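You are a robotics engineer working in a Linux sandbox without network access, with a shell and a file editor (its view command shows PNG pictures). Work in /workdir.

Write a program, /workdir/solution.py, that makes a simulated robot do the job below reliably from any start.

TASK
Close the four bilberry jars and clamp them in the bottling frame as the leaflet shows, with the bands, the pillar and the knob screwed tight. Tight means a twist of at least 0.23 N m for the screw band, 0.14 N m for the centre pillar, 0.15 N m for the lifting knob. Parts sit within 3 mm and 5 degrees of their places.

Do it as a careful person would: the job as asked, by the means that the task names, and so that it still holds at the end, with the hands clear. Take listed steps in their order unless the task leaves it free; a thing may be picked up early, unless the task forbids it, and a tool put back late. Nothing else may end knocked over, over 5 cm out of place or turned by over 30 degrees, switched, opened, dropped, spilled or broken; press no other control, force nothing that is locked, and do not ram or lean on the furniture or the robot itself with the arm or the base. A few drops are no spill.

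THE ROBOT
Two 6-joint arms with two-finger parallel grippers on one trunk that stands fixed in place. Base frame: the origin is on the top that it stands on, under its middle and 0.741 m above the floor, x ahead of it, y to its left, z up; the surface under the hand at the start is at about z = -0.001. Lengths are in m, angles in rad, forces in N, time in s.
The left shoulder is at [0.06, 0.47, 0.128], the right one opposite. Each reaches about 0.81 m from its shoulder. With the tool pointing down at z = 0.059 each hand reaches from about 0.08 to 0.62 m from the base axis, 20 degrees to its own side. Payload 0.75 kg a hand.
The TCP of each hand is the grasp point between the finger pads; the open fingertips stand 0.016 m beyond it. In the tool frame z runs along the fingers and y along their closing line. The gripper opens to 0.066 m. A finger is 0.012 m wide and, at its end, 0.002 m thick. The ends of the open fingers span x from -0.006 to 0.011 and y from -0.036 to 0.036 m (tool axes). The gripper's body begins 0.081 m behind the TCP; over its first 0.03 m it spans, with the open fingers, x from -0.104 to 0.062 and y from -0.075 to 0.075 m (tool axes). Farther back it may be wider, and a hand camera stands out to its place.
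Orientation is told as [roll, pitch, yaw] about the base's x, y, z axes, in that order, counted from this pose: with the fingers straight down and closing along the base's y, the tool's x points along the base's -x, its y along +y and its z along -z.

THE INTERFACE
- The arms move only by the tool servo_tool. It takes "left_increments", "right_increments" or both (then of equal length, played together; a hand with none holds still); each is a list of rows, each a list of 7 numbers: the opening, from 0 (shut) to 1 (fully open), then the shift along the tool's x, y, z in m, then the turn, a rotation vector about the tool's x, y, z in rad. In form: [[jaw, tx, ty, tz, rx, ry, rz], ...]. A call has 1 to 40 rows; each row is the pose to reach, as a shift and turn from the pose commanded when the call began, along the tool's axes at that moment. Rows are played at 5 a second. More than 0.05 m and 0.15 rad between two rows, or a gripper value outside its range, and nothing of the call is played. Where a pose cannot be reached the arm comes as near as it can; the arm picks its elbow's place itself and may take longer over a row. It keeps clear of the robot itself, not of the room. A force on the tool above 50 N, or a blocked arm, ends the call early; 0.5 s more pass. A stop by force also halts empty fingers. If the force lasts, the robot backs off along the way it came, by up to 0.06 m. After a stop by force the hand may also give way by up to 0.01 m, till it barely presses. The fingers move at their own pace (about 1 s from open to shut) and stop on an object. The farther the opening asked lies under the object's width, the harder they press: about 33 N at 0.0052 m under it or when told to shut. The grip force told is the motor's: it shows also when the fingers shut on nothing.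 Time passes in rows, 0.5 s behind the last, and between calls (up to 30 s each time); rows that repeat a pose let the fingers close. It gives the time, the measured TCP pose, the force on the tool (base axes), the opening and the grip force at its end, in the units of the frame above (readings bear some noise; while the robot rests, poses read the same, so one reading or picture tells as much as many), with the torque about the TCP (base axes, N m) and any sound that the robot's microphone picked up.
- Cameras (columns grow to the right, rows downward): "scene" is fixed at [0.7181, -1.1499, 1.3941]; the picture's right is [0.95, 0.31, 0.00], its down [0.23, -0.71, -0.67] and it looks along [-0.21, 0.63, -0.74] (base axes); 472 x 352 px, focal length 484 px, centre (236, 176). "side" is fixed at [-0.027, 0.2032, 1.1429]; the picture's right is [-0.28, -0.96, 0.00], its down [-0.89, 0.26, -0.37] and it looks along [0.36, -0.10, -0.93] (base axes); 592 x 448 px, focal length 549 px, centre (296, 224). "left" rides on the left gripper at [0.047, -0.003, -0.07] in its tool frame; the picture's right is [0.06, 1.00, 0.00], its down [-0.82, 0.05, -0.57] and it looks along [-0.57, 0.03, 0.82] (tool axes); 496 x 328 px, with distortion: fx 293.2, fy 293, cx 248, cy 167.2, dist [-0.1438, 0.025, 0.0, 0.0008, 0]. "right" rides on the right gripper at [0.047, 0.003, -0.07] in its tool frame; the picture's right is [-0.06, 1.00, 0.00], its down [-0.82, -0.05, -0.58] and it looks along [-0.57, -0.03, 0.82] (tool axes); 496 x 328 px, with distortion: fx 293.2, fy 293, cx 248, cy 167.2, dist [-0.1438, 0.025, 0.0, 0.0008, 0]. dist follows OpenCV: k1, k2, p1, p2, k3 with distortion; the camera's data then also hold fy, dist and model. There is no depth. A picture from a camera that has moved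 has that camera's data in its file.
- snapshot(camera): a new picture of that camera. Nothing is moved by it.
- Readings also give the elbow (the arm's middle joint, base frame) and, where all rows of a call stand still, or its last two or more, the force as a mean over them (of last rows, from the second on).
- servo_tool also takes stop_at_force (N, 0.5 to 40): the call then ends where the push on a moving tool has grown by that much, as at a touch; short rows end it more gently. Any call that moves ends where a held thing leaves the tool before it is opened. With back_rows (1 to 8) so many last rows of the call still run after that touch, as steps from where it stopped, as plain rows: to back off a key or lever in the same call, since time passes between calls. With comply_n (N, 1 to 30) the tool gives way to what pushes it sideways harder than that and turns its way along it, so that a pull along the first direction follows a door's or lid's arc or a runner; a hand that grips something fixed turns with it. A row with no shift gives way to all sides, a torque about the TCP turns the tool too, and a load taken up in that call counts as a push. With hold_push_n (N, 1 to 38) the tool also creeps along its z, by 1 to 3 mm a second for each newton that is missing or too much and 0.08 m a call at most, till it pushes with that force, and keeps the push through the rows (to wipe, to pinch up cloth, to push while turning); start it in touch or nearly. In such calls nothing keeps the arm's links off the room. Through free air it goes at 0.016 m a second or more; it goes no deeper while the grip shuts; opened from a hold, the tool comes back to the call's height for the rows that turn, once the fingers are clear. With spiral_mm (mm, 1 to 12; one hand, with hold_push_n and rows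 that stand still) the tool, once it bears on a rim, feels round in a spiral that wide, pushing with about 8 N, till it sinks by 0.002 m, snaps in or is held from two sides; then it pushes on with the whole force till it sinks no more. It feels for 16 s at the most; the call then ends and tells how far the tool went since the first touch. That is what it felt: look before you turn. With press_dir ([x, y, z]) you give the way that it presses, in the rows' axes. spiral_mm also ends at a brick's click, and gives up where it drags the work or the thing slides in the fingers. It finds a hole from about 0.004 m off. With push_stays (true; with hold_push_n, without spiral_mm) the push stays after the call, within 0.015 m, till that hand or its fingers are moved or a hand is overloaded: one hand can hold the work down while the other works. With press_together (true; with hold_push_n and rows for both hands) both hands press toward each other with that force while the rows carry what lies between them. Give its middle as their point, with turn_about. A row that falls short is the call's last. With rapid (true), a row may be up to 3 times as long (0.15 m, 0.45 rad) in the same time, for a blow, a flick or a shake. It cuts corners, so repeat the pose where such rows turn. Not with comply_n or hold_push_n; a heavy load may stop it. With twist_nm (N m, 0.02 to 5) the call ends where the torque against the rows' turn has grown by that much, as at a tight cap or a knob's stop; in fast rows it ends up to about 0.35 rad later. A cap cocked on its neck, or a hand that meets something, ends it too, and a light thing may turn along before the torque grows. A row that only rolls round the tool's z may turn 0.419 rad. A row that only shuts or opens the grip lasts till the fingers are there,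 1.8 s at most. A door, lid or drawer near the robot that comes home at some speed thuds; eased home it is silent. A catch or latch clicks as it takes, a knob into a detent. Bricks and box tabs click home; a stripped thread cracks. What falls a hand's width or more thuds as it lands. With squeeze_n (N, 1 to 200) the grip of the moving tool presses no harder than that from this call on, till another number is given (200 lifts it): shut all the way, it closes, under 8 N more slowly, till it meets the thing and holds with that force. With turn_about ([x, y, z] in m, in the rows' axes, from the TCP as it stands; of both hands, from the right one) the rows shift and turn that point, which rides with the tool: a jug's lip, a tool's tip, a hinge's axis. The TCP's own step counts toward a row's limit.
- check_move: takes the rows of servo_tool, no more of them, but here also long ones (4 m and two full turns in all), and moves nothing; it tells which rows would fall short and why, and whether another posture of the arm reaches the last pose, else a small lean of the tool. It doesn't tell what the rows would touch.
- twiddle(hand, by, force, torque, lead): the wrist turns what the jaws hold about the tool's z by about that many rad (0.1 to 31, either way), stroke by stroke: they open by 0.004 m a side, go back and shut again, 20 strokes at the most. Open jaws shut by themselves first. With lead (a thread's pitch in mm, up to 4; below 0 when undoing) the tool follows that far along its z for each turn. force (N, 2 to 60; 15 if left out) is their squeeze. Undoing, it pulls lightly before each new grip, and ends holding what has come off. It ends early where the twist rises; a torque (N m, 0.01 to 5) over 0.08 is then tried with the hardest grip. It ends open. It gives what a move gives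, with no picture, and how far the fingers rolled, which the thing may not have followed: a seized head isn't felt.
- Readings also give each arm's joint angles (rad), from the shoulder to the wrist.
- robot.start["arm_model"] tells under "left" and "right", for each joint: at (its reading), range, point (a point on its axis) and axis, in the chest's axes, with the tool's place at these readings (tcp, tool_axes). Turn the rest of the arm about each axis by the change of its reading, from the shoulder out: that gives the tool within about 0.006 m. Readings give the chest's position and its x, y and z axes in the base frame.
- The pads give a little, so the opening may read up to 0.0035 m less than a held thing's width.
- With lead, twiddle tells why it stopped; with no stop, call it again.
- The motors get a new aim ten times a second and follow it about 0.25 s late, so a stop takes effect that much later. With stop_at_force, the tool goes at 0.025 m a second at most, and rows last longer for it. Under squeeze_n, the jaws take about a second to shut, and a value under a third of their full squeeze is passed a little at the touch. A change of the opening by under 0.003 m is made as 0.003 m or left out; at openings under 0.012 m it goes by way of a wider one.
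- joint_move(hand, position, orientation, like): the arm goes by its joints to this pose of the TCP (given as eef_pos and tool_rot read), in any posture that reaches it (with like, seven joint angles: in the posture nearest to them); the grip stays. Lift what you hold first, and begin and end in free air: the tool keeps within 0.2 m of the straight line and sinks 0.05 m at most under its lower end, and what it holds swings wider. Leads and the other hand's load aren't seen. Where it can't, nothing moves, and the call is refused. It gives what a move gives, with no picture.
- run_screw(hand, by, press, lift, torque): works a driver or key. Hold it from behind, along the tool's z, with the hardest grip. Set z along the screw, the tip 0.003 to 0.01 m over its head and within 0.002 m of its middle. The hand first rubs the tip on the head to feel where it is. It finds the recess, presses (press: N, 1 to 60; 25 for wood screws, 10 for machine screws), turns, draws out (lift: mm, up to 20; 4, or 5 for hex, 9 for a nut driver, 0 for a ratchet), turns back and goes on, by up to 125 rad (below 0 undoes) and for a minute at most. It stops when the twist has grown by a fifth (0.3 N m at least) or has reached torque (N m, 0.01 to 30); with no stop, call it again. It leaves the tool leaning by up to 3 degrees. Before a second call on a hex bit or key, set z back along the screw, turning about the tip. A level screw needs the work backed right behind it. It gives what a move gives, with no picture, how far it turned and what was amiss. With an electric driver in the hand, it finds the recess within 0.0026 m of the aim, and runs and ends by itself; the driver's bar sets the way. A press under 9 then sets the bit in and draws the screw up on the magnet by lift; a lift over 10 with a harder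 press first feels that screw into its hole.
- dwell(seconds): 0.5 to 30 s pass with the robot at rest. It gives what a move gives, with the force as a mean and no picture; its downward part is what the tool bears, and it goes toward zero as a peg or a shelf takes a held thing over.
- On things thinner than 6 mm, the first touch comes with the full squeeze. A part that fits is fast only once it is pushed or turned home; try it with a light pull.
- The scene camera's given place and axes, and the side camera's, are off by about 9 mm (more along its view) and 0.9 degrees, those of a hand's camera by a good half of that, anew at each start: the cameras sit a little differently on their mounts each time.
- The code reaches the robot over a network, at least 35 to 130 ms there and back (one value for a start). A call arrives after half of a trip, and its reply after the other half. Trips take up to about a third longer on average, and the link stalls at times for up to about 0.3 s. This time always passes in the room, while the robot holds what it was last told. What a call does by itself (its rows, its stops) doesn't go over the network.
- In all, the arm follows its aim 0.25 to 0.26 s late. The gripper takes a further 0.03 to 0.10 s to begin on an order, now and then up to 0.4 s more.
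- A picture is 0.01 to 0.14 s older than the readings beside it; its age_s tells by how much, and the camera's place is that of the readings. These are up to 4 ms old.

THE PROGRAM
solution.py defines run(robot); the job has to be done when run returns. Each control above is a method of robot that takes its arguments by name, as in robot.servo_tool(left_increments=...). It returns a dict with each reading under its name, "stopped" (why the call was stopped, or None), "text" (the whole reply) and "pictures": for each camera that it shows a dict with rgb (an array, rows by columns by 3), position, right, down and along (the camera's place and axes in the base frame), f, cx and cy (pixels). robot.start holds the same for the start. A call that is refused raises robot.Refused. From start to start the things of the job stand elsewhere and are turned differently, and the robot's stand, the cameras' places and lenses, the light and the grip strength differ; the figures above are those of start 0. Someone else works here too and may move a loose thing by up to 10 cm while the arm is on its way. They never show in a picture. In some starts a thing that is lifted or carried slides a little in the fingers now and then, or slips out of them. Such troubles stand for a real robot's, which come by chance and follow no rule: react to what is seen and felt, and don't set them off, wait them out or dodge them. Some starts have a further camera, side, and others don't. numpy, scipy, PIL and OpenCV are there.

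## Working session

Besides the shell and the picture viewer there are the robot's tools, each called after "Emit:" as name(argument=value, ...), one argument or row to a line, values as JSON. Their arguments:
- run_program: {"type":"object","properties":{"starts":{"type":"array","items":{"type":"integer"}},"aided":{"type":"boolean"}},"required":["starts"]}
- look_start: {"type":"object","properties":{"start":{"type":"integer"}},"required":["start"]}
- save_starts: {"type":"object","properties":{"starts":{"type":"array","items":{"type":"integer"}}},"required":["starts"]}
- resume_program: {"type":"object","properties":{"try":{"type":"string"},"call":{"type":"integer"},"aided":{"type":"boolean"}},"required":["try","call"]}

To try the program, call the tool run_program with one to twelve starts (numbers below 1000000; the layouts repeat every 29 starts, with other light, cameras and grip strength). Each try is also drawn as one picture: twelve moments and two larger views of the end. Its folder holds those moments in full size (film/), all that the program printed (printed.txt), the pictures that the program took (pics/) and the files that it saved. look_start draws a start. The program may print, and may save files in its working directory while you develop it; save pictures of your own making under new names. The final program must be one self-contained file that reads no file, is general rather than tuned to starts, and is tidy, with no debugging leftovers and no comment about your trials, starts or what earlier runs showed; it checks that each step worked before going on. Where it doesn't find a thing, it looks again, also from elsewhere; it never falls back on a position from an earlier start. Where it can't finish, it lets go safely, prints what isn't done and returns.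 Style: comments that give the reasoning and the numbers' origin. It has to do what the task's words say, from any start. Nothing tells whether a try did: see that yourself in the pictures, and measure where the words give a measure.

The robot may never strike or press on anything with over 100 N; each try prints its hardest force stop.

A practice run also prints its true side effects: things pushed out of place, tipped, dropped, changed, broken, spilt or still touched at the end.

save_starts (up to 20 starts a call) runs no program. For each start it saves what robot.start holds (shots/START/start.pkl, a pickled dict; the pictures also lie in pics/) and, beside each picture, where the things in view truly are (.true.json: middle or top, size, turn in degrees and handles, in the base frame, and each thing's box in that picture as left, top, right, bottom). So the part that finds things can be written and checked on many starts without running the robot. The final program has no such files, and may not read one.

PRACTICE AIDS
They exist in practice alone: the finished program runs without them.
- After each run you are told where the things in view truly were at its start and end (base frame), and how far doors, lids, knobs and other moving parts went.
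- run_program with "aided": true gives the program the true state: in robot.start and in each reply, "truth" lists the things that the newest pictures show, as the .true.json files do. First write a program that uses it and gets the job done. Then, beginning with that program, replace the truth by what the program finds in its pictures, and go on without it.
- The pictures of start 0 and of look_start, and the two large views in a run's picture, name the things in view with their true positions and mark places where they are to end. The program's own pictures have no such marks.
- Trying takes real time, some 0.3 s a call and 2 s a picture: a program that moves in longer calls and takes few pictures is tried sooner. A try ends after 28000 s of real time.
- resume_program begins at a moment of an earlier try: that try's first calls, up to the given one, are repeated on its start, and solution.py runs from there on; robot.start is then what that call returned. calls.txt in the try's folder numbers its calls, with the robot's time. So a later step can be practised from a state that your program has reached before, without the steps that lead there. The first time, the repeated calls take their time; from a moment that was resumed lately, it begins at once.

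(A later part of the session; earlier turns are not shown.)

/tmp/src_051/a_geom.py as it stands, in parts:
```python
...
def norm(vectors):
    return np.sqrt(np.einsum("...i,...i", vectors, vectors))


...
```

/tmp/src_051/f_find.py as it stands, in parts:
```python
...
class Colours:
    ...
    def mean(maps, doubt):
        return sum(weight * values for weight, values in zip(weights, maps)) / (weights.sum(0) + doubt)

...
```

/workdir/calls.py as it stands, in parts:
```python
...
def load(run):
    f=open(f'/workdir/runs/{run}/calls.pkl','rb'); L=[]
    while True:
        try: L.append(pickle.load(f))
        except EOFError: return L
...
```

```bash
cd /workdir && sed -n '/^class Arm/,$p' src/b_arm.py
```

```text
class Arm:
    """One arm. Poses given to it and read from it are true ones, as far as calibrated."""

    def __init__(self, robot, name):
        self.robot, self.name = robot, name
        self.links = Links(robot.start["arm_model"][name], np.array(robot.start["chest position"]))
        self.side = np.sign(self.links.shoulder[1])
        # The joints' offsets (6), the foot's shift and turn (6), the camera's shift and turn (6).
        self.errors = np.zeros(18)
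        self.lag, self.way = Lag(), np.zeros(6)
        self.opening, self.squeeze = OPEN, None
        self.grip = self.held = None  # how it holds a part, and that part in the tool frame
        self.table_tint = None  # as its camera shows it
        self.read(robot.start)
        self.command = self.read_pose
        self.command_known = False
        picture = robot.start["pictures"][name]
        tcp, axes = self.read_pose
        camera = np.column_stack([picture[axis] for axis in ("right", "down", "along")])
        self.told_mount = axes.T @ (picture["position"] - tcp), rotation(rotation_vector(axes.T @ camera))

    def read(self, reply):
        def value(key):
            return np.array(reply[f"{self.name}_{key}"])

        self.read_pose = value("eef_pos"), Rotation.from_euler("xyz", value("tool_rot")).as_matrix() @ DOWN
        self.angles = self.links.angles(value("joint angles"))
        self.force, self.moment = value("wrist_force"), value("moment")
        self.width, self.pinch = float(value("gripper_width")), float(value("grasp_force"))

    def true_pose(self, angles, read_pose):
        """The pose reading is finer than the angles, so it is corrected, not replaced."""
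        (ideal, real), (ideal_axes, real_axes) = self.links.pose([angles, angles + self.errors[:6]])
        shoulder, tilt = self.links.shoulder, rotation(self.errors[9:12])
        return (shoulder + self.errors[6:9] + tilt @ (read_pose[0] + real - ideal - shoulder),
                tilt @ real_axes @ ideal_axes.T @ read_pose[1])

    @property
    def tcp(self):
        return self.true_pose(self.angles, self.read_pose)[0]

    @property
    def axes(self):
        return self.true_pose(self.angles, self.read_pose)[1]

    @property
    def tool(self):
        return Thing(None, self.tcp, self.axes)

    def mount(self):
        """The camera's place and axes in the tool frame."""
        return self.told_mount[0] + self.errors[12:15], rotation(self.errors[15:]) @ self.told_mount[1]

    def bearing_to(self, point):
        return bearing(point[:2] - self.links.shoulder[:2])

    def angles_for(self, tcp, axes):
        """The readings at which the tool truly has this pose."""
        shoulder, tilt = self.links.shoulder, rotation(self.errors[9:12])
        return self.links.solve(shoulder + (tcp - shoulder - self.errors[6:9]) @ tilt, tilt.T @ axes) - self.errors[:6]

    def reaches(self, tcp, axes):
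        """Whether poses lie inside the joints' ranges, with elbow and wrist not quite straight and
        the axes of forearm and hand 5 cm from the trunk."""
        angles = self.angles_for(tcp, axes)
        inside = ((angles > self.links.low + 0.05) & (angles < self.links.high - 0.05)).all(-1)
        elbow, wrist = self.links.chain(angles)[:2]
        clear = gap_to_trunk(np.array([*np.linspace(elbow, wrist, 6), (wrist + tcp) / 2])).min(0) > 0.05
        return inside & clear & (angles[..., 2] + min(self.errors[2], 0) > 0.15) & (angles[..., 4] > 0.3)

    def within_reach(self, tcp, axes, elbow=0.3):
        """The place drawn toward the shoulder, as far as it takes to keep the elbow this bent."""
        upper, fore, hand = self.links.lengths
        wrist = tcp - hand * axes[..., 2] - self.links.shoulder - self.errors[6:9]
        most = np.sqrt(upper**2 + fore**2 + 2 * upper * fore * np.cos(elbow) - wrist[..., 2] ** 2)
        return tcp - unit(wrist * [1, 1, 0]) * np.maximum(norm(wrist[..., :2]) - most, 0)[..., None]

    def polar_pose(self, inward, radius, height, lean=0.0, turn=0.0):
        """A pose told from the shoulder; its angles count toward the other arm."""
        angle = -self.side * inward
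        place = self.links.shoulder * [1, 1, 0] + [radius * np.cos(angle), radius * np.sin(angle), height]
        return place, tool_axes(angle - self.side * turn, lean)

    def play(self, poses, turn=0.145, **options):
        """Commands raw poses, in rows as short as the robot asks. Returns why it stopped early, or None."""
        poses = [pose for pair in itertools.pairwise([self.command, *poses]) for pose in between(*pair, 0.048, turn)]
        if self.squeeze:
            options["squeeze_n"] = self.squeeze
        for first in range(0, len(poses), 40):
            part = poses[first:first + 40]
            place, axes = self.command
            rows = [[float(np.clip(self.opening / OPEN, 0, 1)), *(axes.T @ (p - place)).tolist(),
                     *rotation_vector(axes.T @ a).tolist()] for p, a in part]
            reply = self.robot.servo_tool(**{f"{self.name}_increments": rows}, **options)
            self.read(reply)
            stopped = reply["stopped"] or ("out of reach" if "out of reach" in reply["text"] else None)
            if stopped:
                # After a stop the robot commands about the pose that it has reached.
                self.command, self.command_known = self.read_pose, False
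                return stopped
            self.command = part[-1]
        return None

    def follow(self, path, free=True, extra=0.0, **options):
        """Goes through joint readings, each commanded ahead by its lag and by `extra`."""
        begin = before = self.angles
        poses, command = [], self.links.solve(*self.command)
        for angles in path:
            self.way = np.clip(self.way + (angles - before) / 0.001, -1, 1)
            before, last = angles, command
            command = angles + self.lag.expected(self.links.levers(angles), self.way) + extra
            command[2] = max(command[2], 0.08)  # a straight elbow could flip over
            # A nearly straight elbow makes the torque of a brisk move read as a large force.
            pace = [0.08, 0.15 * np.sin(np.clip(min(command[2], last[2]), 0.2, 1.5))]
            steps = np.linspace(last, command, int((abs(command - last)[1:3] / pace).max()) + 2)
            poses += [self.links.pose(step) for step in steps[1:]]
        stopped = self.play(poses + poses[-1:], **options)
        if free and not stopped:
            self.lag.learn(self.links.levers(self.angles), self.way, command - self.angles, self.angles - begin)
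        return stopped

    def nudge(self, changes, **options):
        """Moves the joints by small changes. Whatever lag or push they have now is kept."""
        lag = self.links.solve(*self.command) - self.angles
        return self.follow(self.angles + changes, False, lag - self.lag.expected(self.links.levers(self.angles), self.way),
                           **options)

    def motion_at(self, point):
        """How each joint shifts a point of the tool (given in the tool frame) and turns it."""
        return carried(self.axes @ point) @ self.links.jacobian(self.angles + self.errors[:6])

    def creep(self, point, aim, axes, tilt=0.05):
        """A short, exact move, which brings a point of the tool to `aim`.

        If it can be helped, no joint with much friction turns back, for that would miss by a
        millimetre or two; the wrist makes up for it, and may `tilt` the tool that much.
        """
        weights = np.array([1, 1, 0.5] + [MM / tilt] * 3)
        miss = np.concatenate([aim - self.tool.at(point), rotation_vector(axes @ self.axes.T)])
        sticky, free = np.array([0, 1, 1, 0, 1, 0]) * self.way, np.array([1e-6, 1, 1, 1, 1, 1])
        onward = lsq_linear(weights[:, None] * self.motion_at(point), weights * miss,
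                            (-free * (sticky <= 0), free * (sticky >= 0)), "bvls", 1e-14)
        change = onward.x if norm(onward.fun) < MM else np.linalg.solve(self.motion_at(point), miss)
        rows = int(norm(miss[:3]) / 0.004) + 1
        return self.nudge(np.arange(1, rows + 1)[:, None] / rows * change)

    @property
    def burden(self):
        """The torque with which the shoulder presses the tool down, beyond its friction of 1.3 N m.
        The readings are the joints' torques, told as a force and a moment at the wrist."""
        wrist, axes = self.links.chain(self.angles)[1::3]
        return max(-axes[1] @ (np.cross(wrist - self.links.shoulder, self.force) + self.moment) - 1.3, 0)

    def poise(self, changes=np.zeros((1, 6)), sinking=False):
        """Commands small changes of the joints, counted from the middle of friction's band, where
        a joint neither pushes nor creeps. A `sinking` shoulder's count from the band's lower end,
        and it goes on pressing with up to 1 N m."""
        levers, way, command = self.links.levers(self.angles), SHOULDER * sinking, self.links.solve(*self.command)
        rest = np.where((self.way != 0) | changes.any(0), self.angles + self.lag.expected(levers, 0), command)
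        rest[1] = (command + self.lag.expected(levers, way) - self.lag.expected(levers, self.way))[1]
        rest[1] -= max(self.burden - sinking, 0) / STIFFNESS
        self.way = way
        return self.play([self.links.pose(rest + change) for change in [*changes, changes[-1]]])

    def sway(self, point, offsets, sinking=False):
        """Moves a point of the tool through level offsets from where it is, by the wrist alone.
        Returns by how much the wrist's joints fell short."""
        wrist = offsets * [1, 1, 0] @ np.linalg.inv(self.motion_at(point)[[0, 1, 5], 3:]).T
        expected = self.angles[3:] + wrist[-1]
        self.poise(np.pad(wrist, [(0, 0), (3, 0)]), sinking)
        return expected - self.angles[3:]

    def stir(self, point, aim, radius, rows, sinking=False):
        """Lets a point of the tool spiral in on `aim`, which shakes the wrist free of its friction."""
        spiral = np.linspace(radius, 0, rows)[:, None] * about_z(np.arange(rows) * 0.6 * np.pi)[..., 0]
        return self.sway(point, aim - self.tool.at(point) + spiral, sinking)

    def centre(self, point, aim, within=0.0005):
        """Brings a point of the tool to where `lower` will take it on to `aim`.

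        The joints stick and slip in steps of some 1.5 mm, but a spiral from twice that ends
        within about 0.5 mm; a worse one is done again.
        """
        for attempt in range(8):
            here, descent = self.tool.at(point), self.motion_at(point)[:3, 1]
            start = aim + descent * (here - aim)[2] / descent[2]
            log('    centre', (here - start)[:2] * 1e3)
            if norm(start - here) < within * (1 + attempt / 8):
                break
            self.lag.state[3:, 0] += 0.3 * self.stir(point, start, 0.0028, 8)

    def lower(self, point, height, beyond=0.0):
        """Lowers a point of the tool to a height and gently `beyond` it, or till it bears on something.

        The shoulder alone moves. The other joints rest in their friction, so the way is exact.
        """
        lever = -self.motion_at(point)[2, 1]
        for _ in range(12):
            above = self.tool.at(point)[2] - height
            if above + beyond < 0.0012 or self.burden > 2 * lever:
                break
            step = np.clip(above, min(beyond, 0.0025), 0.009)
            self.poise(np.linspace(0, step / lever, int(step / 0.003) + 2)[:, None] * SHOULDER, True)
            log('    lower', step * 1e3, (self.tool.at(point)[2] - height) * 1e3, self.burden / lever)

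    @property
    def twist(self):
        """The torque with which the wrist screws in, its own friction included."""
        return -self.moment @ self.read_pose[1][:, 2]

    def roll(self, by, step, lead=0.0, **options):
        """Rolls the wrist by `step` a row; the shoulder follows a thread down by `lead` a turn."""
        way = ROLL - SHOULDER * lead / (2 * np.pi) / self.links.jacobian(self.angles)[2, 1]
        command, angles = self.links.solve(*self.command), np.linspace(0, by, int(abs(by) / step) + 2)
        return self.play([self.links.pose(command + angle * way) for angle in [*angles[1:], by]], 0.41, **options)

    def go(self, poses, **options):
        return self.follow([self.angles_for(*pose) for pose in poses], **options)

    def line(self, tcp, axes, step=0.02, **options):
        """Goes straight to a pose, by `step` in each fifth of a second."""
        return self.go(between((self.tcp, self.axes), (tcp, axes), step, 0.13), **options)

    def arc(self, start, end):
        """The way between two poses round the shoulder, on which no joint passes its end."""
        places, axes = (np.array(pair) for pair in zip(start, end))
        angles, offsets = self.angles_for(places, axes), places - self.links.shoulder
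        polar = np.column_stack([bearing(offsets), norm(offsets[:, :2]), offsets[:, 2]])
        yaws = angles[:, 0] - angles[:, 5]
        tilts = about_z(-yaws) @ axes
        tilting = rotation_vector(tilts[1] @ tilts[0].T)
        length = norm((polar[1] - polar[0]) * [polar[:, 1].max(), 1, 1])
        count = int(max(length / 0.035, (abs(yaws[1] - yaws[0]) + norm(tilting)) / 0.13)) + 1
        poses = []
        for share in np.arange(1, count + 1) / count:
            angle, radius, height = polar[0] + share * (polar[1] - polar[0])
            place = self.links.shoulder + [radius * np.cos(angle), radius * np.sin(angle), height]
            poses.append((place, about_z(yaws[0] + share * (yaws[1] - yaws[0])) @ rotation(share * tilting) @ tilts[0]))
        return poses

    def fix_command(self):
        """Rows count from the commanded pose, which no reading tells; a joint move sets it."""
        place, axes = self.links.pose(self.angles + self.lag.expected(self.links.levers(self.angles), 0))
        try:
            reply = self.robot.joint_move(hand=self.name, position=place.tolist(),
                                          orientation=Rotation.from_matrix(axes @ DOWN).as_euler("xyz").tolist())
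        except self.robot.Refused:
            self.lag.loosen(0.005)
            return
        self.read(reply)
        self.way, self.command_known = np.zeros(6), not reply["stopped"]
        self.command = (place, axes) if self.command_known else self.read_pose

    def set_fingers(self, opening, squeeze=None):
        self.opening, self.squeeze = opening, squeeze or self.squeeze
        self.play([self.command] * 2)


def between(start, end, step, turn):
    """Evenly spaced poses after `start` up to `end`, no farther apart than step and turn."""
    shift, turning = end[0] - start[0], rotation_vector(start[1].T @ end[1])
    count = int(max(norm(shift) / step, norm(turning) / turn)) + 1
    return [(start[0] + s * shift, start[1] @ rotation(s * turning)) for s in np.arange(1, count + 1) / count]
```

```bash
cd /workdir && cat > /tmp/a.py <<'E'
import pickle,numpy as np,re
from scipy.spatial.transform import Rotation as Ro
np.set_printoptions(precision=0,suppress=True,linewidth=220)
R=pickle.load(open('/tmp/rings.pkl','rb')); G=[]
for r in R:
    A=Ro.from_euler('xyz',r['rot']).as_matrix()@np.diag([-1,1,-1]); y=A[:,1]*[1,1,0]; y/=np.linalg.norm(y); B=np.array([np.cross(y,[0,0,1]),y,[0,0,1]])
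    j=np.array(r['j']['centre'])+[0,0,.039]
    if any(s is None for s in r['seq']): continue
    S=np.array([[*(B@(np.array(s['centre'])-j)*1e3),min(s['tilt'],180-s['tilt'])] for s in r['seq']])
    r['S']=S; bad=np.linalg.norm(S[-1,:2])>3.5 or S[-1,3]>4
    dp=B@(r['p'][2]-r['p'][1])*1e3
    G.append([*S[0],*S[1],*S[2],*dp,bad,r['w']*1e3,np.degrees(np.arccos(-A[2,2]))])
    res=[re.sub(r'.*ring (.*) \| TRUE.*',r'\1',l) for l in r['log'] if 'RESULT' in l]
    if bad: print(r['d'][5:].replace('start',''),r['n'],r['arm'][0],'ln%.0f'%G[-1][-1],*S[[0,1,2,3,-1]].astype(int),'dp',(dp*10).astype(int),'w%.1f'%(r['w']*1e3),len(res))
G=np.array(G); np.set_printoptions(precision=1)
for b in (0,1): print(b,(G[:,15]==b).sum(),'\n',G[G[:,15]==b].mean(0),'\n',G[G[:,15]==b].std(0))
E
python3 - < /tmp/a.py
```

```text
043_66 266 l ln9 [ 2 -3  4  1] [ 1 -1  4  0] [ 1 -1  4  0] [ 1 -3  2  5] [ 1 -3  2  5] dp [0 0 1] w3.2 2
043_81 350 l ln1 [ 0 -2  3  3] [ 0 -1  2  3] [0 0 2 3] [ 1  4  1 11] [ 1  4  1 11] dp [4 9 0] w3.2 2
044_94 338 r ln8 [ 1 -2  4  4] [ 0 -2  4  3] [ 1 -1  4  4] [1 4 2 6] [1 4 2 6] dp [1 4 1] w3.0 2
045_123 227 r ln6 [ 0 -3  3  4] [ 0 -2  3  4] [0 0 3 4] [ 0 -4  3  3] [-3 -6  2  9] dp [ 0 13  3] w3.3 2
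045_125 392 l ln8 [ 0 -3  3  3] [ 1 -2  3  3] [ 1 -2  3  3] [ 1 -1  2  5] [ 1 -1  2  5] dp [0 2 1] w3.6 2
045_128 398 l ln12 [ 0 -2  3  3] [ 0 -2  3  3] [ 0 -2  3  4] [ 0 -2  3  4] [ 1 -5  1 10] dp [-2  0  0] w3.2 2
045_138 420 l ln0 [ 0 -2  3  3] [ 0 -1  2  3] [ 0 -1  2  3] [ 1 23 -8 42] [ -3  51 -65  64] dp [ 0 -1 -1] w3.0 2
049_211 226 l ln4 [ 2 -3  3  1] [ 1 -1  3  2] [ 1 -1  3  2] [ 2 -2  2  5] [ 2 -2  2  5] dp [0 0 1] w4.2 2
049_211 330 l ln4 [ 2 -2  3  1] [ 1 -1  3  1] [ 1 -1  3  1] [ 1 -1  2  5] [ 1 -1  2  5] dp [0 0 0] w4.2 2
050_216 391 l ln7 [ 1 -2  4  1] [ 2 -2  4  1] [ 0 -1  4  1] [ 1 -2  2  5] [ 1 -2  2  5] dp [-3  1  0] w4.1 2
050_218 240 l ln4 [ 1 -4  3  0] [ 0 -2  3  1] [ 0 -2  3  1] [ 0 -2  2  5] [ 0 -2  2  5] dp [ 0  2 -1] w4.3 2
050_222 222 r ln5 [ 1 -2  3  1] [ 2 -1  3  1] [ 1 -1  3  1] [ 1 -1  1  5] [ 1 -1  1  5] dp [-8  6  2] w4.2 2
050_223 368 l ln3 [ 1 -2  4  3] [ 2 -2  4  1] [ 1 -1  4  1] [ 1 -1  2  5] [ 1 -1  2  5] dp [-2  2 -1] w3.7 2
051_227 342 l ln5 [ 0 -2  3  2] [0 0 3 2] [0 0 4 2] [ 7 20 -4 35] [ 24  41 -63  75] dp [6 8 8] w3.0 2
051_228 343 l ln5 [ 1 -3  4  4] [ 1 -1  4  4] [0 0 4 4] [0 5 5 3] [ 1  7  1 14] dp [0 6 0] w3.0 1
051_229 280 r ln12 [ 1 -3  4  0] [ 1 -2  4  0] [ 0 -3  4  0] [ 1 -2  2  5] [ 1 -2  2  5] dp [-8 -1 -1] w4.4 2
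051_240 435 l ln5 [ 0 -2  3  4] [ 0 -2  3  4] [ 0 -1  3  4] [-7  1  1 14] [-9  1  1 17] dp [-8  3  1] w4.2 1
0 281 
 [ 0.1 -2.4  2.8  2.9  0.3 -1.7  2.7  3.1  0.2 -1.1  2.7  3.3 -0.1  0.5  0.1  0.   3.9  6.2] 
 [0.8 0.7 0.6 0.8 0.7 0.7 0.6 0.9 0.6 0.7 0.6 0.9 0.4 0.5 0.2 0.  0.4 3.4]
1 17 
 [ 1.1 -3.   3.4  2.2  0.9 -2.   3.2  2.1  0.8 -1.6  3.3  2.2 -0.1  0.3  0.1  1.   3.6  5.8] 
 [0.8 0.6 0.5 1.4 0.8 0.5 0.6 1.3 0.6 0.7 0.7 1.4 0.4 0.4 0.2 0.  0.5 3.1]
```

```bash
cd /workdir && cat > /tmp/a.py <<'E'
import pickle,numpy as np,re
from scipy.spatial.transform import Rotation as Ro
np.set_printoptions(precision=1,suppress=True,linewidth=220)
R=pickle.load(open('/tmp/rings.pkl','rb')); G=[]
num=lambda s:[float(x) for x in re.findall(r'-?\d+\.?\d*',s)]
for r in R:
    A=Ro.from_euler('xyz',r['rot']).as_matrix()@np.diag([-1,1,-1]); y=A[:,1]*[1,1,0]; y/=np.linalg.norm(y); B=np.array([np.cross(y,[0,0,1]),y,[0,0,1]])
    j=np.array(r['j']['centre'])+[0,0,.039]
    S=np.array([[*(B@(np.array(s['centre'])-j)*1e3),min(s['tilt'],180-s['tilt'])] for s in r['seq']])
    sev=np.linalg.norm(S[-1,:2])>3.9; mild=S[-1,3]>4 and not sev
    sh=[l for l in r['log'] if ' shut ' in l][0]; sh=num(sh.split('shut')[1])
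    he=[l for l in r['log'] if ' held ' in l][0]; he=num(he.split(' d ')[1])
    po=[l for l in r['log'] if ' pose ' in l][-1]; po=num(po.split('pose')[1])
    c=A.T@(np.array(r['seq'][2]['centre'])-r['p'][2])*1e3
    G.append([r['w']*1e3,sev*100,mild*100,r['g'],sh[-2]*1e3,sh[2],he[0],he[2],po[2],r['arm']=='left',S[2,2],S[2,3],np.linalg.norm(S[3,:2]-S[2,:2]),r['seq'][2]['size'][0]*1e3,r['seq'][2]['size'][1]*1e3])
G=np.array(G)
print('      w   sev  mild  grip  wshut dzshut heldx heldz posez left  z  tilt move')
for a,b in ((2,3.05),(3.05,3.35),(3.35,3.65),(3.65,3.95),(3.95,4.15),(4.15,4.35),(4.35,6)):
    m=(G[:,0]>a)&(G[:,0]<b); print('%3d'%m.sum(),G[m].mean(0))
print(G[G[:,1]>0])
D={}
for r in R: D.setdefault(r['d'][5:],[]).append('%s%.1f'%(r['arm'][0],r['w']*1e3))
for k in list(D)[-24:]: print(k,*D[k])
E
python3 - < /tmp/a.py; sed -n 1,16p src/h_plan.py
```

```text
      w   sev  mild  grip  wshut dzshut heldx heldz posez left  z  tilt move
 19 [ 3.  21.1  0.  16.7  3.  -0.6  0.4 -0.1  0.8  0.7  2.8  3.2  3.8 47.  47. ]
 31 [ 3.2 12.9  0.  16.   3.3 -0.5  0.7 -0.5  0.8  0.8  2.6  3.2  1.2 47.  47. ]
 41 [ 3.5  0.   2.4 15.7  3.6 -0.5  0.7 -0.4  0.7  0.8  2.7  3.3  0.6 47.  47. ]
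 42 [ 3.8  0.   2.4 16.3  3.8 -0.5  0.6 -0.3  0.7  0.6  2.8  3.2  0.9 47.  47. ]
 43 [ 4.1  0.   2.3 16.2  4.  -0.5  0.9 -0.4  0.8  0.6  2.8  3.2  1.  47.  47. ]
106 [ 4.2  0.9  3.8 15.9  4.  -0.5  0.7 -0.4  0.7  0.7  2.8  3.2  0.8 47.  47. ]
 16 [ 4.4  0.   6.2 15.1  4.2 -0.7  1.  -0.5  0.8  0.6  3.   3.2  0.8 47.  47. ]
[[  3.2 100.    0.   16.    3.2  -1.    0.8  -1.    0.7   1.    4.    0.    2.2  47.   47. ]
 [  3.2 100.    0.   13.5   3.8  -0.6   0.4  -0.4   0.4   1.    2.    3.    5.7  47.   47. ]
 [  3.  100.    0.   16.4   2.9  -0.8  -0.1  -0.5   1.6   0.    4.    4.    5.8  47.   47. ]
 [  3.3 100.    0.   16.8   3.3  -0.1   0.2   0.2   0.6   0.    3.    4.    3.6  47.   47. ]
 [  3.2 100.    0.   16.9   3.2  -0.6  -0.   -1.4   1.4   1.    3.    4.    1.   47.   47. ]
 [  3.  100.    0.   17.2   2.9  -0.8   0.4  -0.4   0.7   1.    2.    3.   25.7  47.   47. ]
 [  3.  100.    0.   15.8   3.3   0.5   2.    1.3   0.1   1.    4.    2.   21.8  47.   47. ]
 [  3.  100.    0.   16.    3.   -0.4   0.3  -0.2   1.2   1.    4.    4.    5.8  47.   47. ]
 [  4.2 100.    0.   17.1   4.2  -0.5   0.1  -0.4   0.3   1.    3.    4.    7.8  47.   47. ]]
050_start215 r3.8 r4.2 l3.8 l4.2
050_start216 r4.2 r4.2 l4.2 l4.1 l4.1
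050_start217 r3.7 r4.4 l4.4 l4.4
050_start218 l4.3 l3.8 l4.3 l4.3 l4.1
050_start219 l3.9 l4.1 l4.3 l4.3
050_start220 l4.3 l4.0 l4.3 l4.3
050_start221 r4.2 r4.2 l4.2 l4.2
050_start222 r4.2 r4.2 r4.2 l4.2 l4.2
050_start223 r4.1 r4.1 l3.7
050_start224 l4.3 l4.3 l4.3 l4.3
050_start225 r3.7 r4.0 l4.3 l4.3
050_start226 r4.2 r4.2 l3.9 l4.2
051_start223 r3.7 r4.1 l3.7 l3.1
051_start224 l3.0 l4.3 l4.3 l3.5
051_start225 r3.2 r3.2 l4.3 l3.0
051_start227 l4.0 l3.6 l3.0 l3.6
051_start228 r4.2 r4.4 l3.0 l3.2 l4.4
051_start229 r4.1 r4.4 r3.0 l4.4 l3.3
051_start230 l4.2 l3.6 l4.3 l4.2
051_start231 l4.3 l3.2 l3.2 l4.3
051_start240 l3.4 l3.2 l4.2 l4.2
051_start252 r4.0 r4.2 l3.4 l4.2
051_start253 l3.0 l4.4 l4.4 l3.2
051_start254 r3.0 r3.0 l4.4 l3.0
# ----------------------------------------------------------------------------------------
# Planning grips and ways
# ----------------------------------------------------------------------------------------

# How deep under a part's top the pads touch it, how far the fingertips reach beyond that, its
# width there, the squeeze, where its axis lies in the tool's x and y, how wide the fingers gape.
Grip = namedtuple("Grip", "touch beyond width squeeze x y gape", defaults=(0.0, 0.0, OPEN))
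GRIPS = {JAR: Grip(0.044, 0, 0.052, 30, 0.002), RING: Grip(0.002, 0.002, 0.004, 15, 0.003, -0.0213, 0.016),
         DISC: Grip(0.0025, 0.003, 0.045, 15, 0.003), BAND: Grip(0.008, 0.005, 0.052, 20),
         PILLAR: Grip(0.008, 0.008, 0.022, 30), PLATE: Grip(0.008, 0.007, 0.0295, 33, 0.002),
         KNOB: Grip(0.007, 0.005, 0.038, 20), TOPPLED[JAR]: Grip(0.026, 0.005, 0.052, 30, 0.002),
         TOPPLED[PILLAR]: Grip(0.011, 0.005, 0.0235, 30, 0.002), TOPPLED[KNOB]: Grip(0.019, 0.005, 0.038, 20, 0.002)}
# A ring on its peg can only be taken across. A squeeze would fold it, so it is cradled: with the
# fingertips on the rack's board it lies just above the pads, which stand out by a millimetre.
CRADLE = Grip(0.002, 0.013, 0.0448, 200, 0.003, 0, 0.053)
PADS = np.array([0.003, 0, TIP])  # midway between the fingertips, in the tool frame
```

```bash
cd /workdir && ls runs/050_start215 | grep -v "^job"; ls -d /tmp/src_*; grep -c REGRIP runs/050*/log.txt | tr '\n' ' '; awk '/===== sealing/{p=1} /===== glass/{p=0} p' runs/050_start216/log.txt | grep -E "=====|shut|REGRIP|TROUBLE|SEE.*held|pose|RESULT|THIN|thin|regrip" | cut -c1-140 | head -60; ./lr 050 | cut -c1-260
```

```text
calls.pkl
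calls.txt
film
film.png
log.txt
pics
printed.txt
seen
solution.py
/tmp/src_045
/tmp/src_049
/tmp/src_051
/tmp/src_bak_033
runs/050_start215/log.txt:0 runs/050_start216/log.txt:0 runs/050_start217/log.txt:0 runs/050_start218/log.txt:0 runs/050_start219/log.txt:0 runs/050_start220/log.txt:0 runs/050_start221/log.txt:0 runs/050_start222/log.txt:0 runs/050_start223/log.txt:0 runs/050_start224/log.txt:0 runs/050_start225/log.txt:0 runs/050_start226/log.txt:2 167 ===== sealing ring right lean 0 cost 0.3626 [ 377.22 -177.5    23.52] [ 134.   -154.      0.02]
181   shut [ 0.19 -0.6   2.5 ] [1. 0. 2.] 0.0462 3.5
187   pose [-2.26 -1.65 14.26] tilt [-9. -1.] F [-1. -3.  8.] w 0.0449
187   pose [-2.26 -1.65 14.26] tilt [-9. -1.] F [-1. -3.  8.] w 0.0449
194 ===== sealing ring right lean 0 cost 0.2843 [ 133.4  -158.14    0.02] [251.23 -21.88  85.2 ]
204   shut [-0.35 -0.4  -0.07] [2. 2. 1.] 0.0042 14.8
207 SEE 30 held sealing ring sup 0.86 seen 0.56 d [0.55 0.47 0.13] [12.48 42.4  -0.  ]
215   pose [ 0.63 -1.64  1.33] tilt [ 48. -15.] F [-3. -8.  4.] w 0.0042
216   pose [ 0.23 -0.14  0.83] tilt [ 57. -15.] F [1. 1. 2.] w 0.0042
221   RESULT sealing ring [ 0.33 -1.1  -0.64] tilt 0.8 sup 0.95 | TRUE off 1 top 1 tilt 0 fr -104 [314.  15.]
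221 ===== sealing ring right lean 0 cost 0.4246 [ 306.7  -154.81   23.52] [ 134.   -154.      0.02]
233   shut [ 0.4  -1.47  2.84] [ 1.  1. -0.] 0.0454 0
239   pose [-2.67 -1.87 14.18] tilt [1. 6.] F [-1. -6.  6.] w 0.0454
239   pose [-2.67 -1.87 14.18] tilt [1. 6.] F [-1. -6.  6.] w 0.0454
246 ===== sealing ring right lean 0 cost 0.44 [ 134.81 -158.73    0.02] [359.38 -48.88  84.99]
256   shut [-0.07  0.42 -0.31] [0. 0. 1.] 0.0042 14.1
259 SEE 40 held sealing ring sup 0.87 seen 0.58 d [ 0.88  0.37 -0.29] [ 3.78 22.09  0.  ]
268   pose [-0.21 -1.05  0.86] tilt [ 46. -13.] F [-5. -8.  4.] w 0.0042
269   pose [-0.22 -0.54  0.78] tilt [ 52. -14.] F [-6. -9.  2.] w 0.0042
274   RESULT sealing ring [ 0.79 -1.   -1.6 ] tilt 0.2 sup 0.86 | TRUE off 1 top 1 tilt 0 fr -104 [314.  15.]
274 ===== sealing ring right lean 0 cost 0.7742 [ 447.9  -200.3    23.52] [134.    62.     0.02]
288   shut [ 0.34 -0.67  3.16] [-2. -3. -0.] 0.0444 0.1
297   pose [-2.26  0.41 13.49] tilt [16.  3.] F [ -2. -11.   6.] w 0.0444
297   pose [-2.26  0.41 13.49] tilt [16.  3.] F [ -2. -11.   6.] w 0.0444
304 ===== sealing ring left lean 0.1 cost 0.4344 [133.63  60.28   0.02] [276.35  86.19  85.1 ]
316   shut [ 0.35  0.63 -1.26] [1. 2. 0.] 0.0042 13.8
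319 SEE 50 held sealing ring sup 0.93 seen 0.56 d [ 1.32  0.41 -0.74] [ 6.91 25.62  0.  ]
325   pose [-0.35 -1.31  0.79] tilt [-34. -36.] F [-3.  4.  4.] w 0.0042
326   pose [-0.19 -0.92  0.58] tilt [-41. -39.] F [-3.  4.  3.] w 0.0042
331   RESULT sealing ring [-0.71 -1.48 -1.29] tilt 1.0 sup 0.91 | TRUE off 1 top 1 tilt 0 fr -104 [314.  15.]
331 ===== sealing ring right lean 0 cost 0.9531 [ 236.26 -132.08   23.52] [134.    62.     0.02]
344   shut [ 0.54 -1.68  2.71] [-0.  1. -1.] 0.0449 0
352   pose [-4.31 -1.19 13.02] tilt [-5.  7.] F [-0.  1.  8.] w 0.0449
352   pose [-4.31 -1.19 13.02] tilt [-5.  7.] F [-0.  1.  8.] w 0.0449
359 ===== sealing ring left lean 0.1 cost 0.6407 [134.59  57.52   0.02] [386.02  61.58  85.12]
372   shut [ 0.27  0.16 -0.79] [1. 1. 1.] 0.0041 14.6
375 SEE 60 held sealing ring sup 1.00 seen 0.55 d [ 1.43  0.41 -0.6 ] [ 6.37 35.13 -0.  ]
386   pose [ 0.16 -1.63  1.39] tilt [-27. -40.] F [-2.  3.  6.] w 0.0042
387   pose [ 1.16 -1.24  1.03] tilt [-32. -42.] F [-4.  5.  2.] w 0.0041
392   RESULT sealing ring [-0.19 -2.06  0.15] tilt 4.7 sup 0.96 | TRUE off 2 top 5 tilt 5 fr -104 [314.  15.]
394   RESULT sealing ring [-0.59 -2.16  0.41] tilt 4.9 sup 0.96 | TRUE off 2 top 5 tilt 5 fr -104 [314.  15.]
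394 TROUBLE the sealing ring sits askew
394 ===== sealing ring left lean 0 cost 0.7143 [385.56  59.34  85.41] [110.    86.     0.02]
403   shut [-0.71 -0.62 -2.36] [-1.  4. -0.] 0.0039 14.5
411   pose [-4.31  0.41 -2.23] tilt [-8. -6.] F [-2.  7.  7.] w 0.0041
411   pose [-4.31  0.41 -2.23] tilt [-8. -6.] F [-2.  7.  7.] w 0.0041
415 ===== sealing ring left lean 0.05 cost 0.403 [110.    86.     0.02] [386.04  61.31  84.68]
426   shut [-0.72 -0.26 -0.61] [ 1. -1.  0.] 0.0041 16.3
429 SEE 71 held sealing ring sup 0.95 seen 0.57 d [ 0.24  0.29 -0.45] [-7.97 18.45 -0.  ]
436   pose [ 0.65 -2.2   1.92] tilt [-25. -42.] F [-9.  9.  0.] w 0.0041
437   pose [-0.34 -0.06  0.68] tilt [-24. -55.] F [-2.  2.  1.] w 0.0041
442   RESULT sealing ring [-0.49 -0.13 -0.9 ] tilt 0.6 sup 0.87 | TRUE off 0 top 1 tilt 0 fr -104 [314.  15.]
215 J [83 jar needs another grip] J [127 jar slipped out of fingers] ? J J R R [313 fingers did not close properly on ring] R R D D D D Bs B B Bs I P Ksss DONE 1038
216 J J Js J R R R [394 ring sits askew] R D D D D B B B [718 band is not where it was] ? B I P Ks DONE 1016
217 [68 jar slipped out of fingers] ? J J Jss [184 jar slipped out of fingers] ? J R wedged305 wedged308 wedged311 wedged314 [321 ring is not where it was] ? wedged348 wedged351 wedged354 wedged357 [364 ring is not where it was] ? R R R D D D D B B B B Is P K 
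218 ? J J J J [243 ring sits askew] R R R wedged432 wedged435 wedged438 wedged441 [450 ring is not where it was] ? ? R D D D D B B B B I P K DONE 1132
219 J J J J R R R R D D Ds D B Bs B B I P Ks DONE 1011
220 J J J J [186 fingers did not close properly on ring] R [269 fingers did not close properly on ring] R [351 fingers did not close properly on ring] R R D D D D B Bs B B I P K DONE 1003
221 J [80 jar is not where it was] ? J J J R R R R D D D D B B B Bss I P K DONE 976
222 J J J J [225 ring sits askew] R R R R D D D D B B B B I P Kss DONE 1085
223 [66 jar does not show in fingers] ? J J J J R R [371 ring sits askew] [385 fingers did not close properly on ring] [406 left arm did not get through: stopped in row 16 (l] FATAL 414 at 60 N (the readings are from after the stop); the commanded pose is now 
224 Js J J J R R R R [416 disc sits askew] [418 disc is not where it was] ? ? ? ? ? D ? ? ? ? ? D ? ? ? ? ? D ? ? ? ? ? ? FATAL 872 <run_path>.Stuck: a glass disc was not found
225 J J J J R R R R D D D [498 fingers did not close properly on disc] [513 fingers did not close properly on disc] [530 fingers did not close properly on disc] [546 fingers did not close properly on disc] [563 fingers did not close properly on disc] [578 fing
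226 J J J J R R wedged326 R R D D D D B B B B I P regrip939 regrip1008 K DONE 1032
```

```bash
cd /workdir && sed -n '/    def take(self, part, leg)/,/    def sight_held/p' runs/050_start216/solution.py; awk '$1>=371 && $1<=400' runs/050_start223/log.txt | grep -v "centre\|lower" | cut -c1-170; awk '$1>=176 && $1<=200' runs/050_start220/log.txt | grep -v "centre" | cut -c1-170
```

```text
    def take(self, part, leg):
        scene, arm, grip, axes = self.scene, leg.arm, leg.grip, leg.take
        log('=====', part.shape.name, arm.name, 'lean', tilt_of(axes), 'cost', leg.cost, part.top * 1e3, leg.target.top * 1e3)
        self.travel(arm, first_look(scene, part, grip, axes), axes)
        axes = self.locate(arm, part, axes, 0.005, 0.2)
        arm.grip, arm.opening = grip, grip.gape
        approach(arm, grip_place(part, grip, axes) + (grip.touch + grip.beyond + 0.012) * UP, axes)
        axes = self.locate(arm, part, axes, 0.002, 0.05)
        for turn in (0, 0.26, 0.13, 0.26):
            if turn:
                arm.set_fingers(grip.gape)
                beside = about_z([turn, -turn]) @ axes
                axes = beside[grip_costs(scene, arm, part, grip, beside).argmin()]
            aim = grip_place(part, grip, axes) + axes @ PADS
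            # A ring is too low for a grip by sight alone; but on a jar there is nothing to stand on.
            straddle(arm, aim, axes, part.shape is RING and part.top[2] < scene.frame.top[2] + 0.01)
            arm.set_fingers(grip.width if grip is CRADLE else 0, grip.squeeze)
            log('  shut', (arm.tool.at(PADS) - aim) @ axes * 1e3, arm.force.round(), arm.width, arm.pinch)
            # Pads that have bitten into a ring's 4 mm wall cling to it on opening, so they try beside that place.
            if not (grip.y and 0.002 < arm.width < 0.00375):
                break
        if abs(arm.width - grip.width) > min(0.003, grip.width / 2) or (grip is CRADLE and arm.pinch > 5):
            raise Trouble(f"the fingers did not close properly on the {part.shape.name}")
        top = aim + axes @ [grip.x - PADS[0], 0, -grip.beyond] + grip.touch * UP
        yaw = yaw_of(part.axes) + wrap(yaw_of(arm.axes) + np.pi / 2 - yaw_of(part.axes), np.pi)
        arm.held = arm.tool.inside(Thing(part.shape, top, about_z(yaw)))
        arm.held.top[1] = grip.y
        scene.loose.remove(part)
        scene.hints[part.shape.kind].append(part.top)
        # The first rows are short, so that a ring slides gently off its peg.
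        arm.go([(arm.within_reach(arm.tcp + rise * MM * UP, axes), arm.axes) for rise in (1, 3, 6, 9, 12, 18, 26, 36, 50)])
        self.check_hold(arm)
        if abs(arm.width - grip.width) > 0.004:
            arm.lower(PADS, aim[2])
            arm.held = None
            raise scene.lose(part, "slid in the fingers")

    def sight_held(self, view):
371 SEE 58 frame bottling frame sup 0.91 seen 0.46 d [ 0.51  0.23 -0.75] [ 2.66  0.5  -0.74]
371 SEE 59 set sealing ring sup 0.92 seen 1.00 d [-0.81 -1.64 -0.4 ] [-45.25  69.68   5.89]
371   RESULT sealing ring [-0.62 -1.73  0.34] tilt 4.8 sup 0.92 | TRUE off 2 top 4 tilt 5 fr -100 [325.   9.]
371 TROUBLE the sealing ring sits askew
371 SAVED
371 ===== sealing ring left lean 0 cost 0.3244 [282.27  73.84  86.49] [134.   134.     0.76]
373 SEE 60 take sealing ring sup 0.88 seen 0.55 d [-0.34 -0.29  0.32] [0. 0. 0.]
375 SEE 61 take sealing ring sup 0.81 seen 0.55 d [ 0.38  0.08 -0.52] [0. 0. 0.]
379   shut [-0.39 -0.23 -0.21] [ 0.  0. -0.] 0.0037 17.1
385   shut [ 0.43 -0.47 -0.51] [-1.  3. -1.] 0.0007 0
385 TROUBLE the fingers did not close properly on the sealing ring
389 SAVED
389 ===== sealing ring left lean 0 cost 0.3248 [282.23  73.63  86.69] [134.   134.     0.76]
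391 SEE 62 take sealing ring sup 0.94 seen 0.21 d [0.42 1.34 0.92] [58.12 25.54 -0.43]
393 SEE 63 take sealing ring sup 0.91 seen 0.42 d [-0.07  0.45  0.39] [0. 0. 0.]
398   shut [-0.38 -0.75  0.42] [ 3. -4.  0.] 0.0058 16.6
400    [servo_tool] stopped in row 24 (left hand): the force on the tool passed its limit at 53 N (the readings are from after the stop) | STOP
176 SEE 25 take sealing ring sup 0.92 seen 1.00 d [ 0.94  0.22 -0.57] [0. 0. 0.]
178 SEE 26 take sealing ring sup 0.95 seen 1.00 d [-0.35 -0.35  0.37] [0. 0. 0.]
181     lower 6.907 1.034 0
182     lower 2.5 -3.035 1.494
183     lower 2.5 -3.035 1.061
184     lower 2.5 -3.036 4.408
186   shut [ 0.65 -0.41  3.04] [3. 4. 4.] 0.0475 8.2
186 TROUBLE the fingers did not close properly on the sealing ring
190 SAVED
190 ===== sealing ring right lean 0 cost 0.4304 [ 387.32 -137.74   22.01] [134.    38.    -1.69]
192 SEE 27 take sealing ring sup 0.88 seen 1.00 d [ 1.31 -8.58 -0.32] [0. 0. 0.]
194 SEE 28 take sealing ring sup 0.86 seen 1.00 d [-0.23 -0.01  0.05] [0. 0. 0.]
197     lower 6.636 0.8586 0
198     lower 2.5 -0.5383 0
199     lower 2.5 -3.115 0.3218
200     lower 2.5 -3.415 1.933
```

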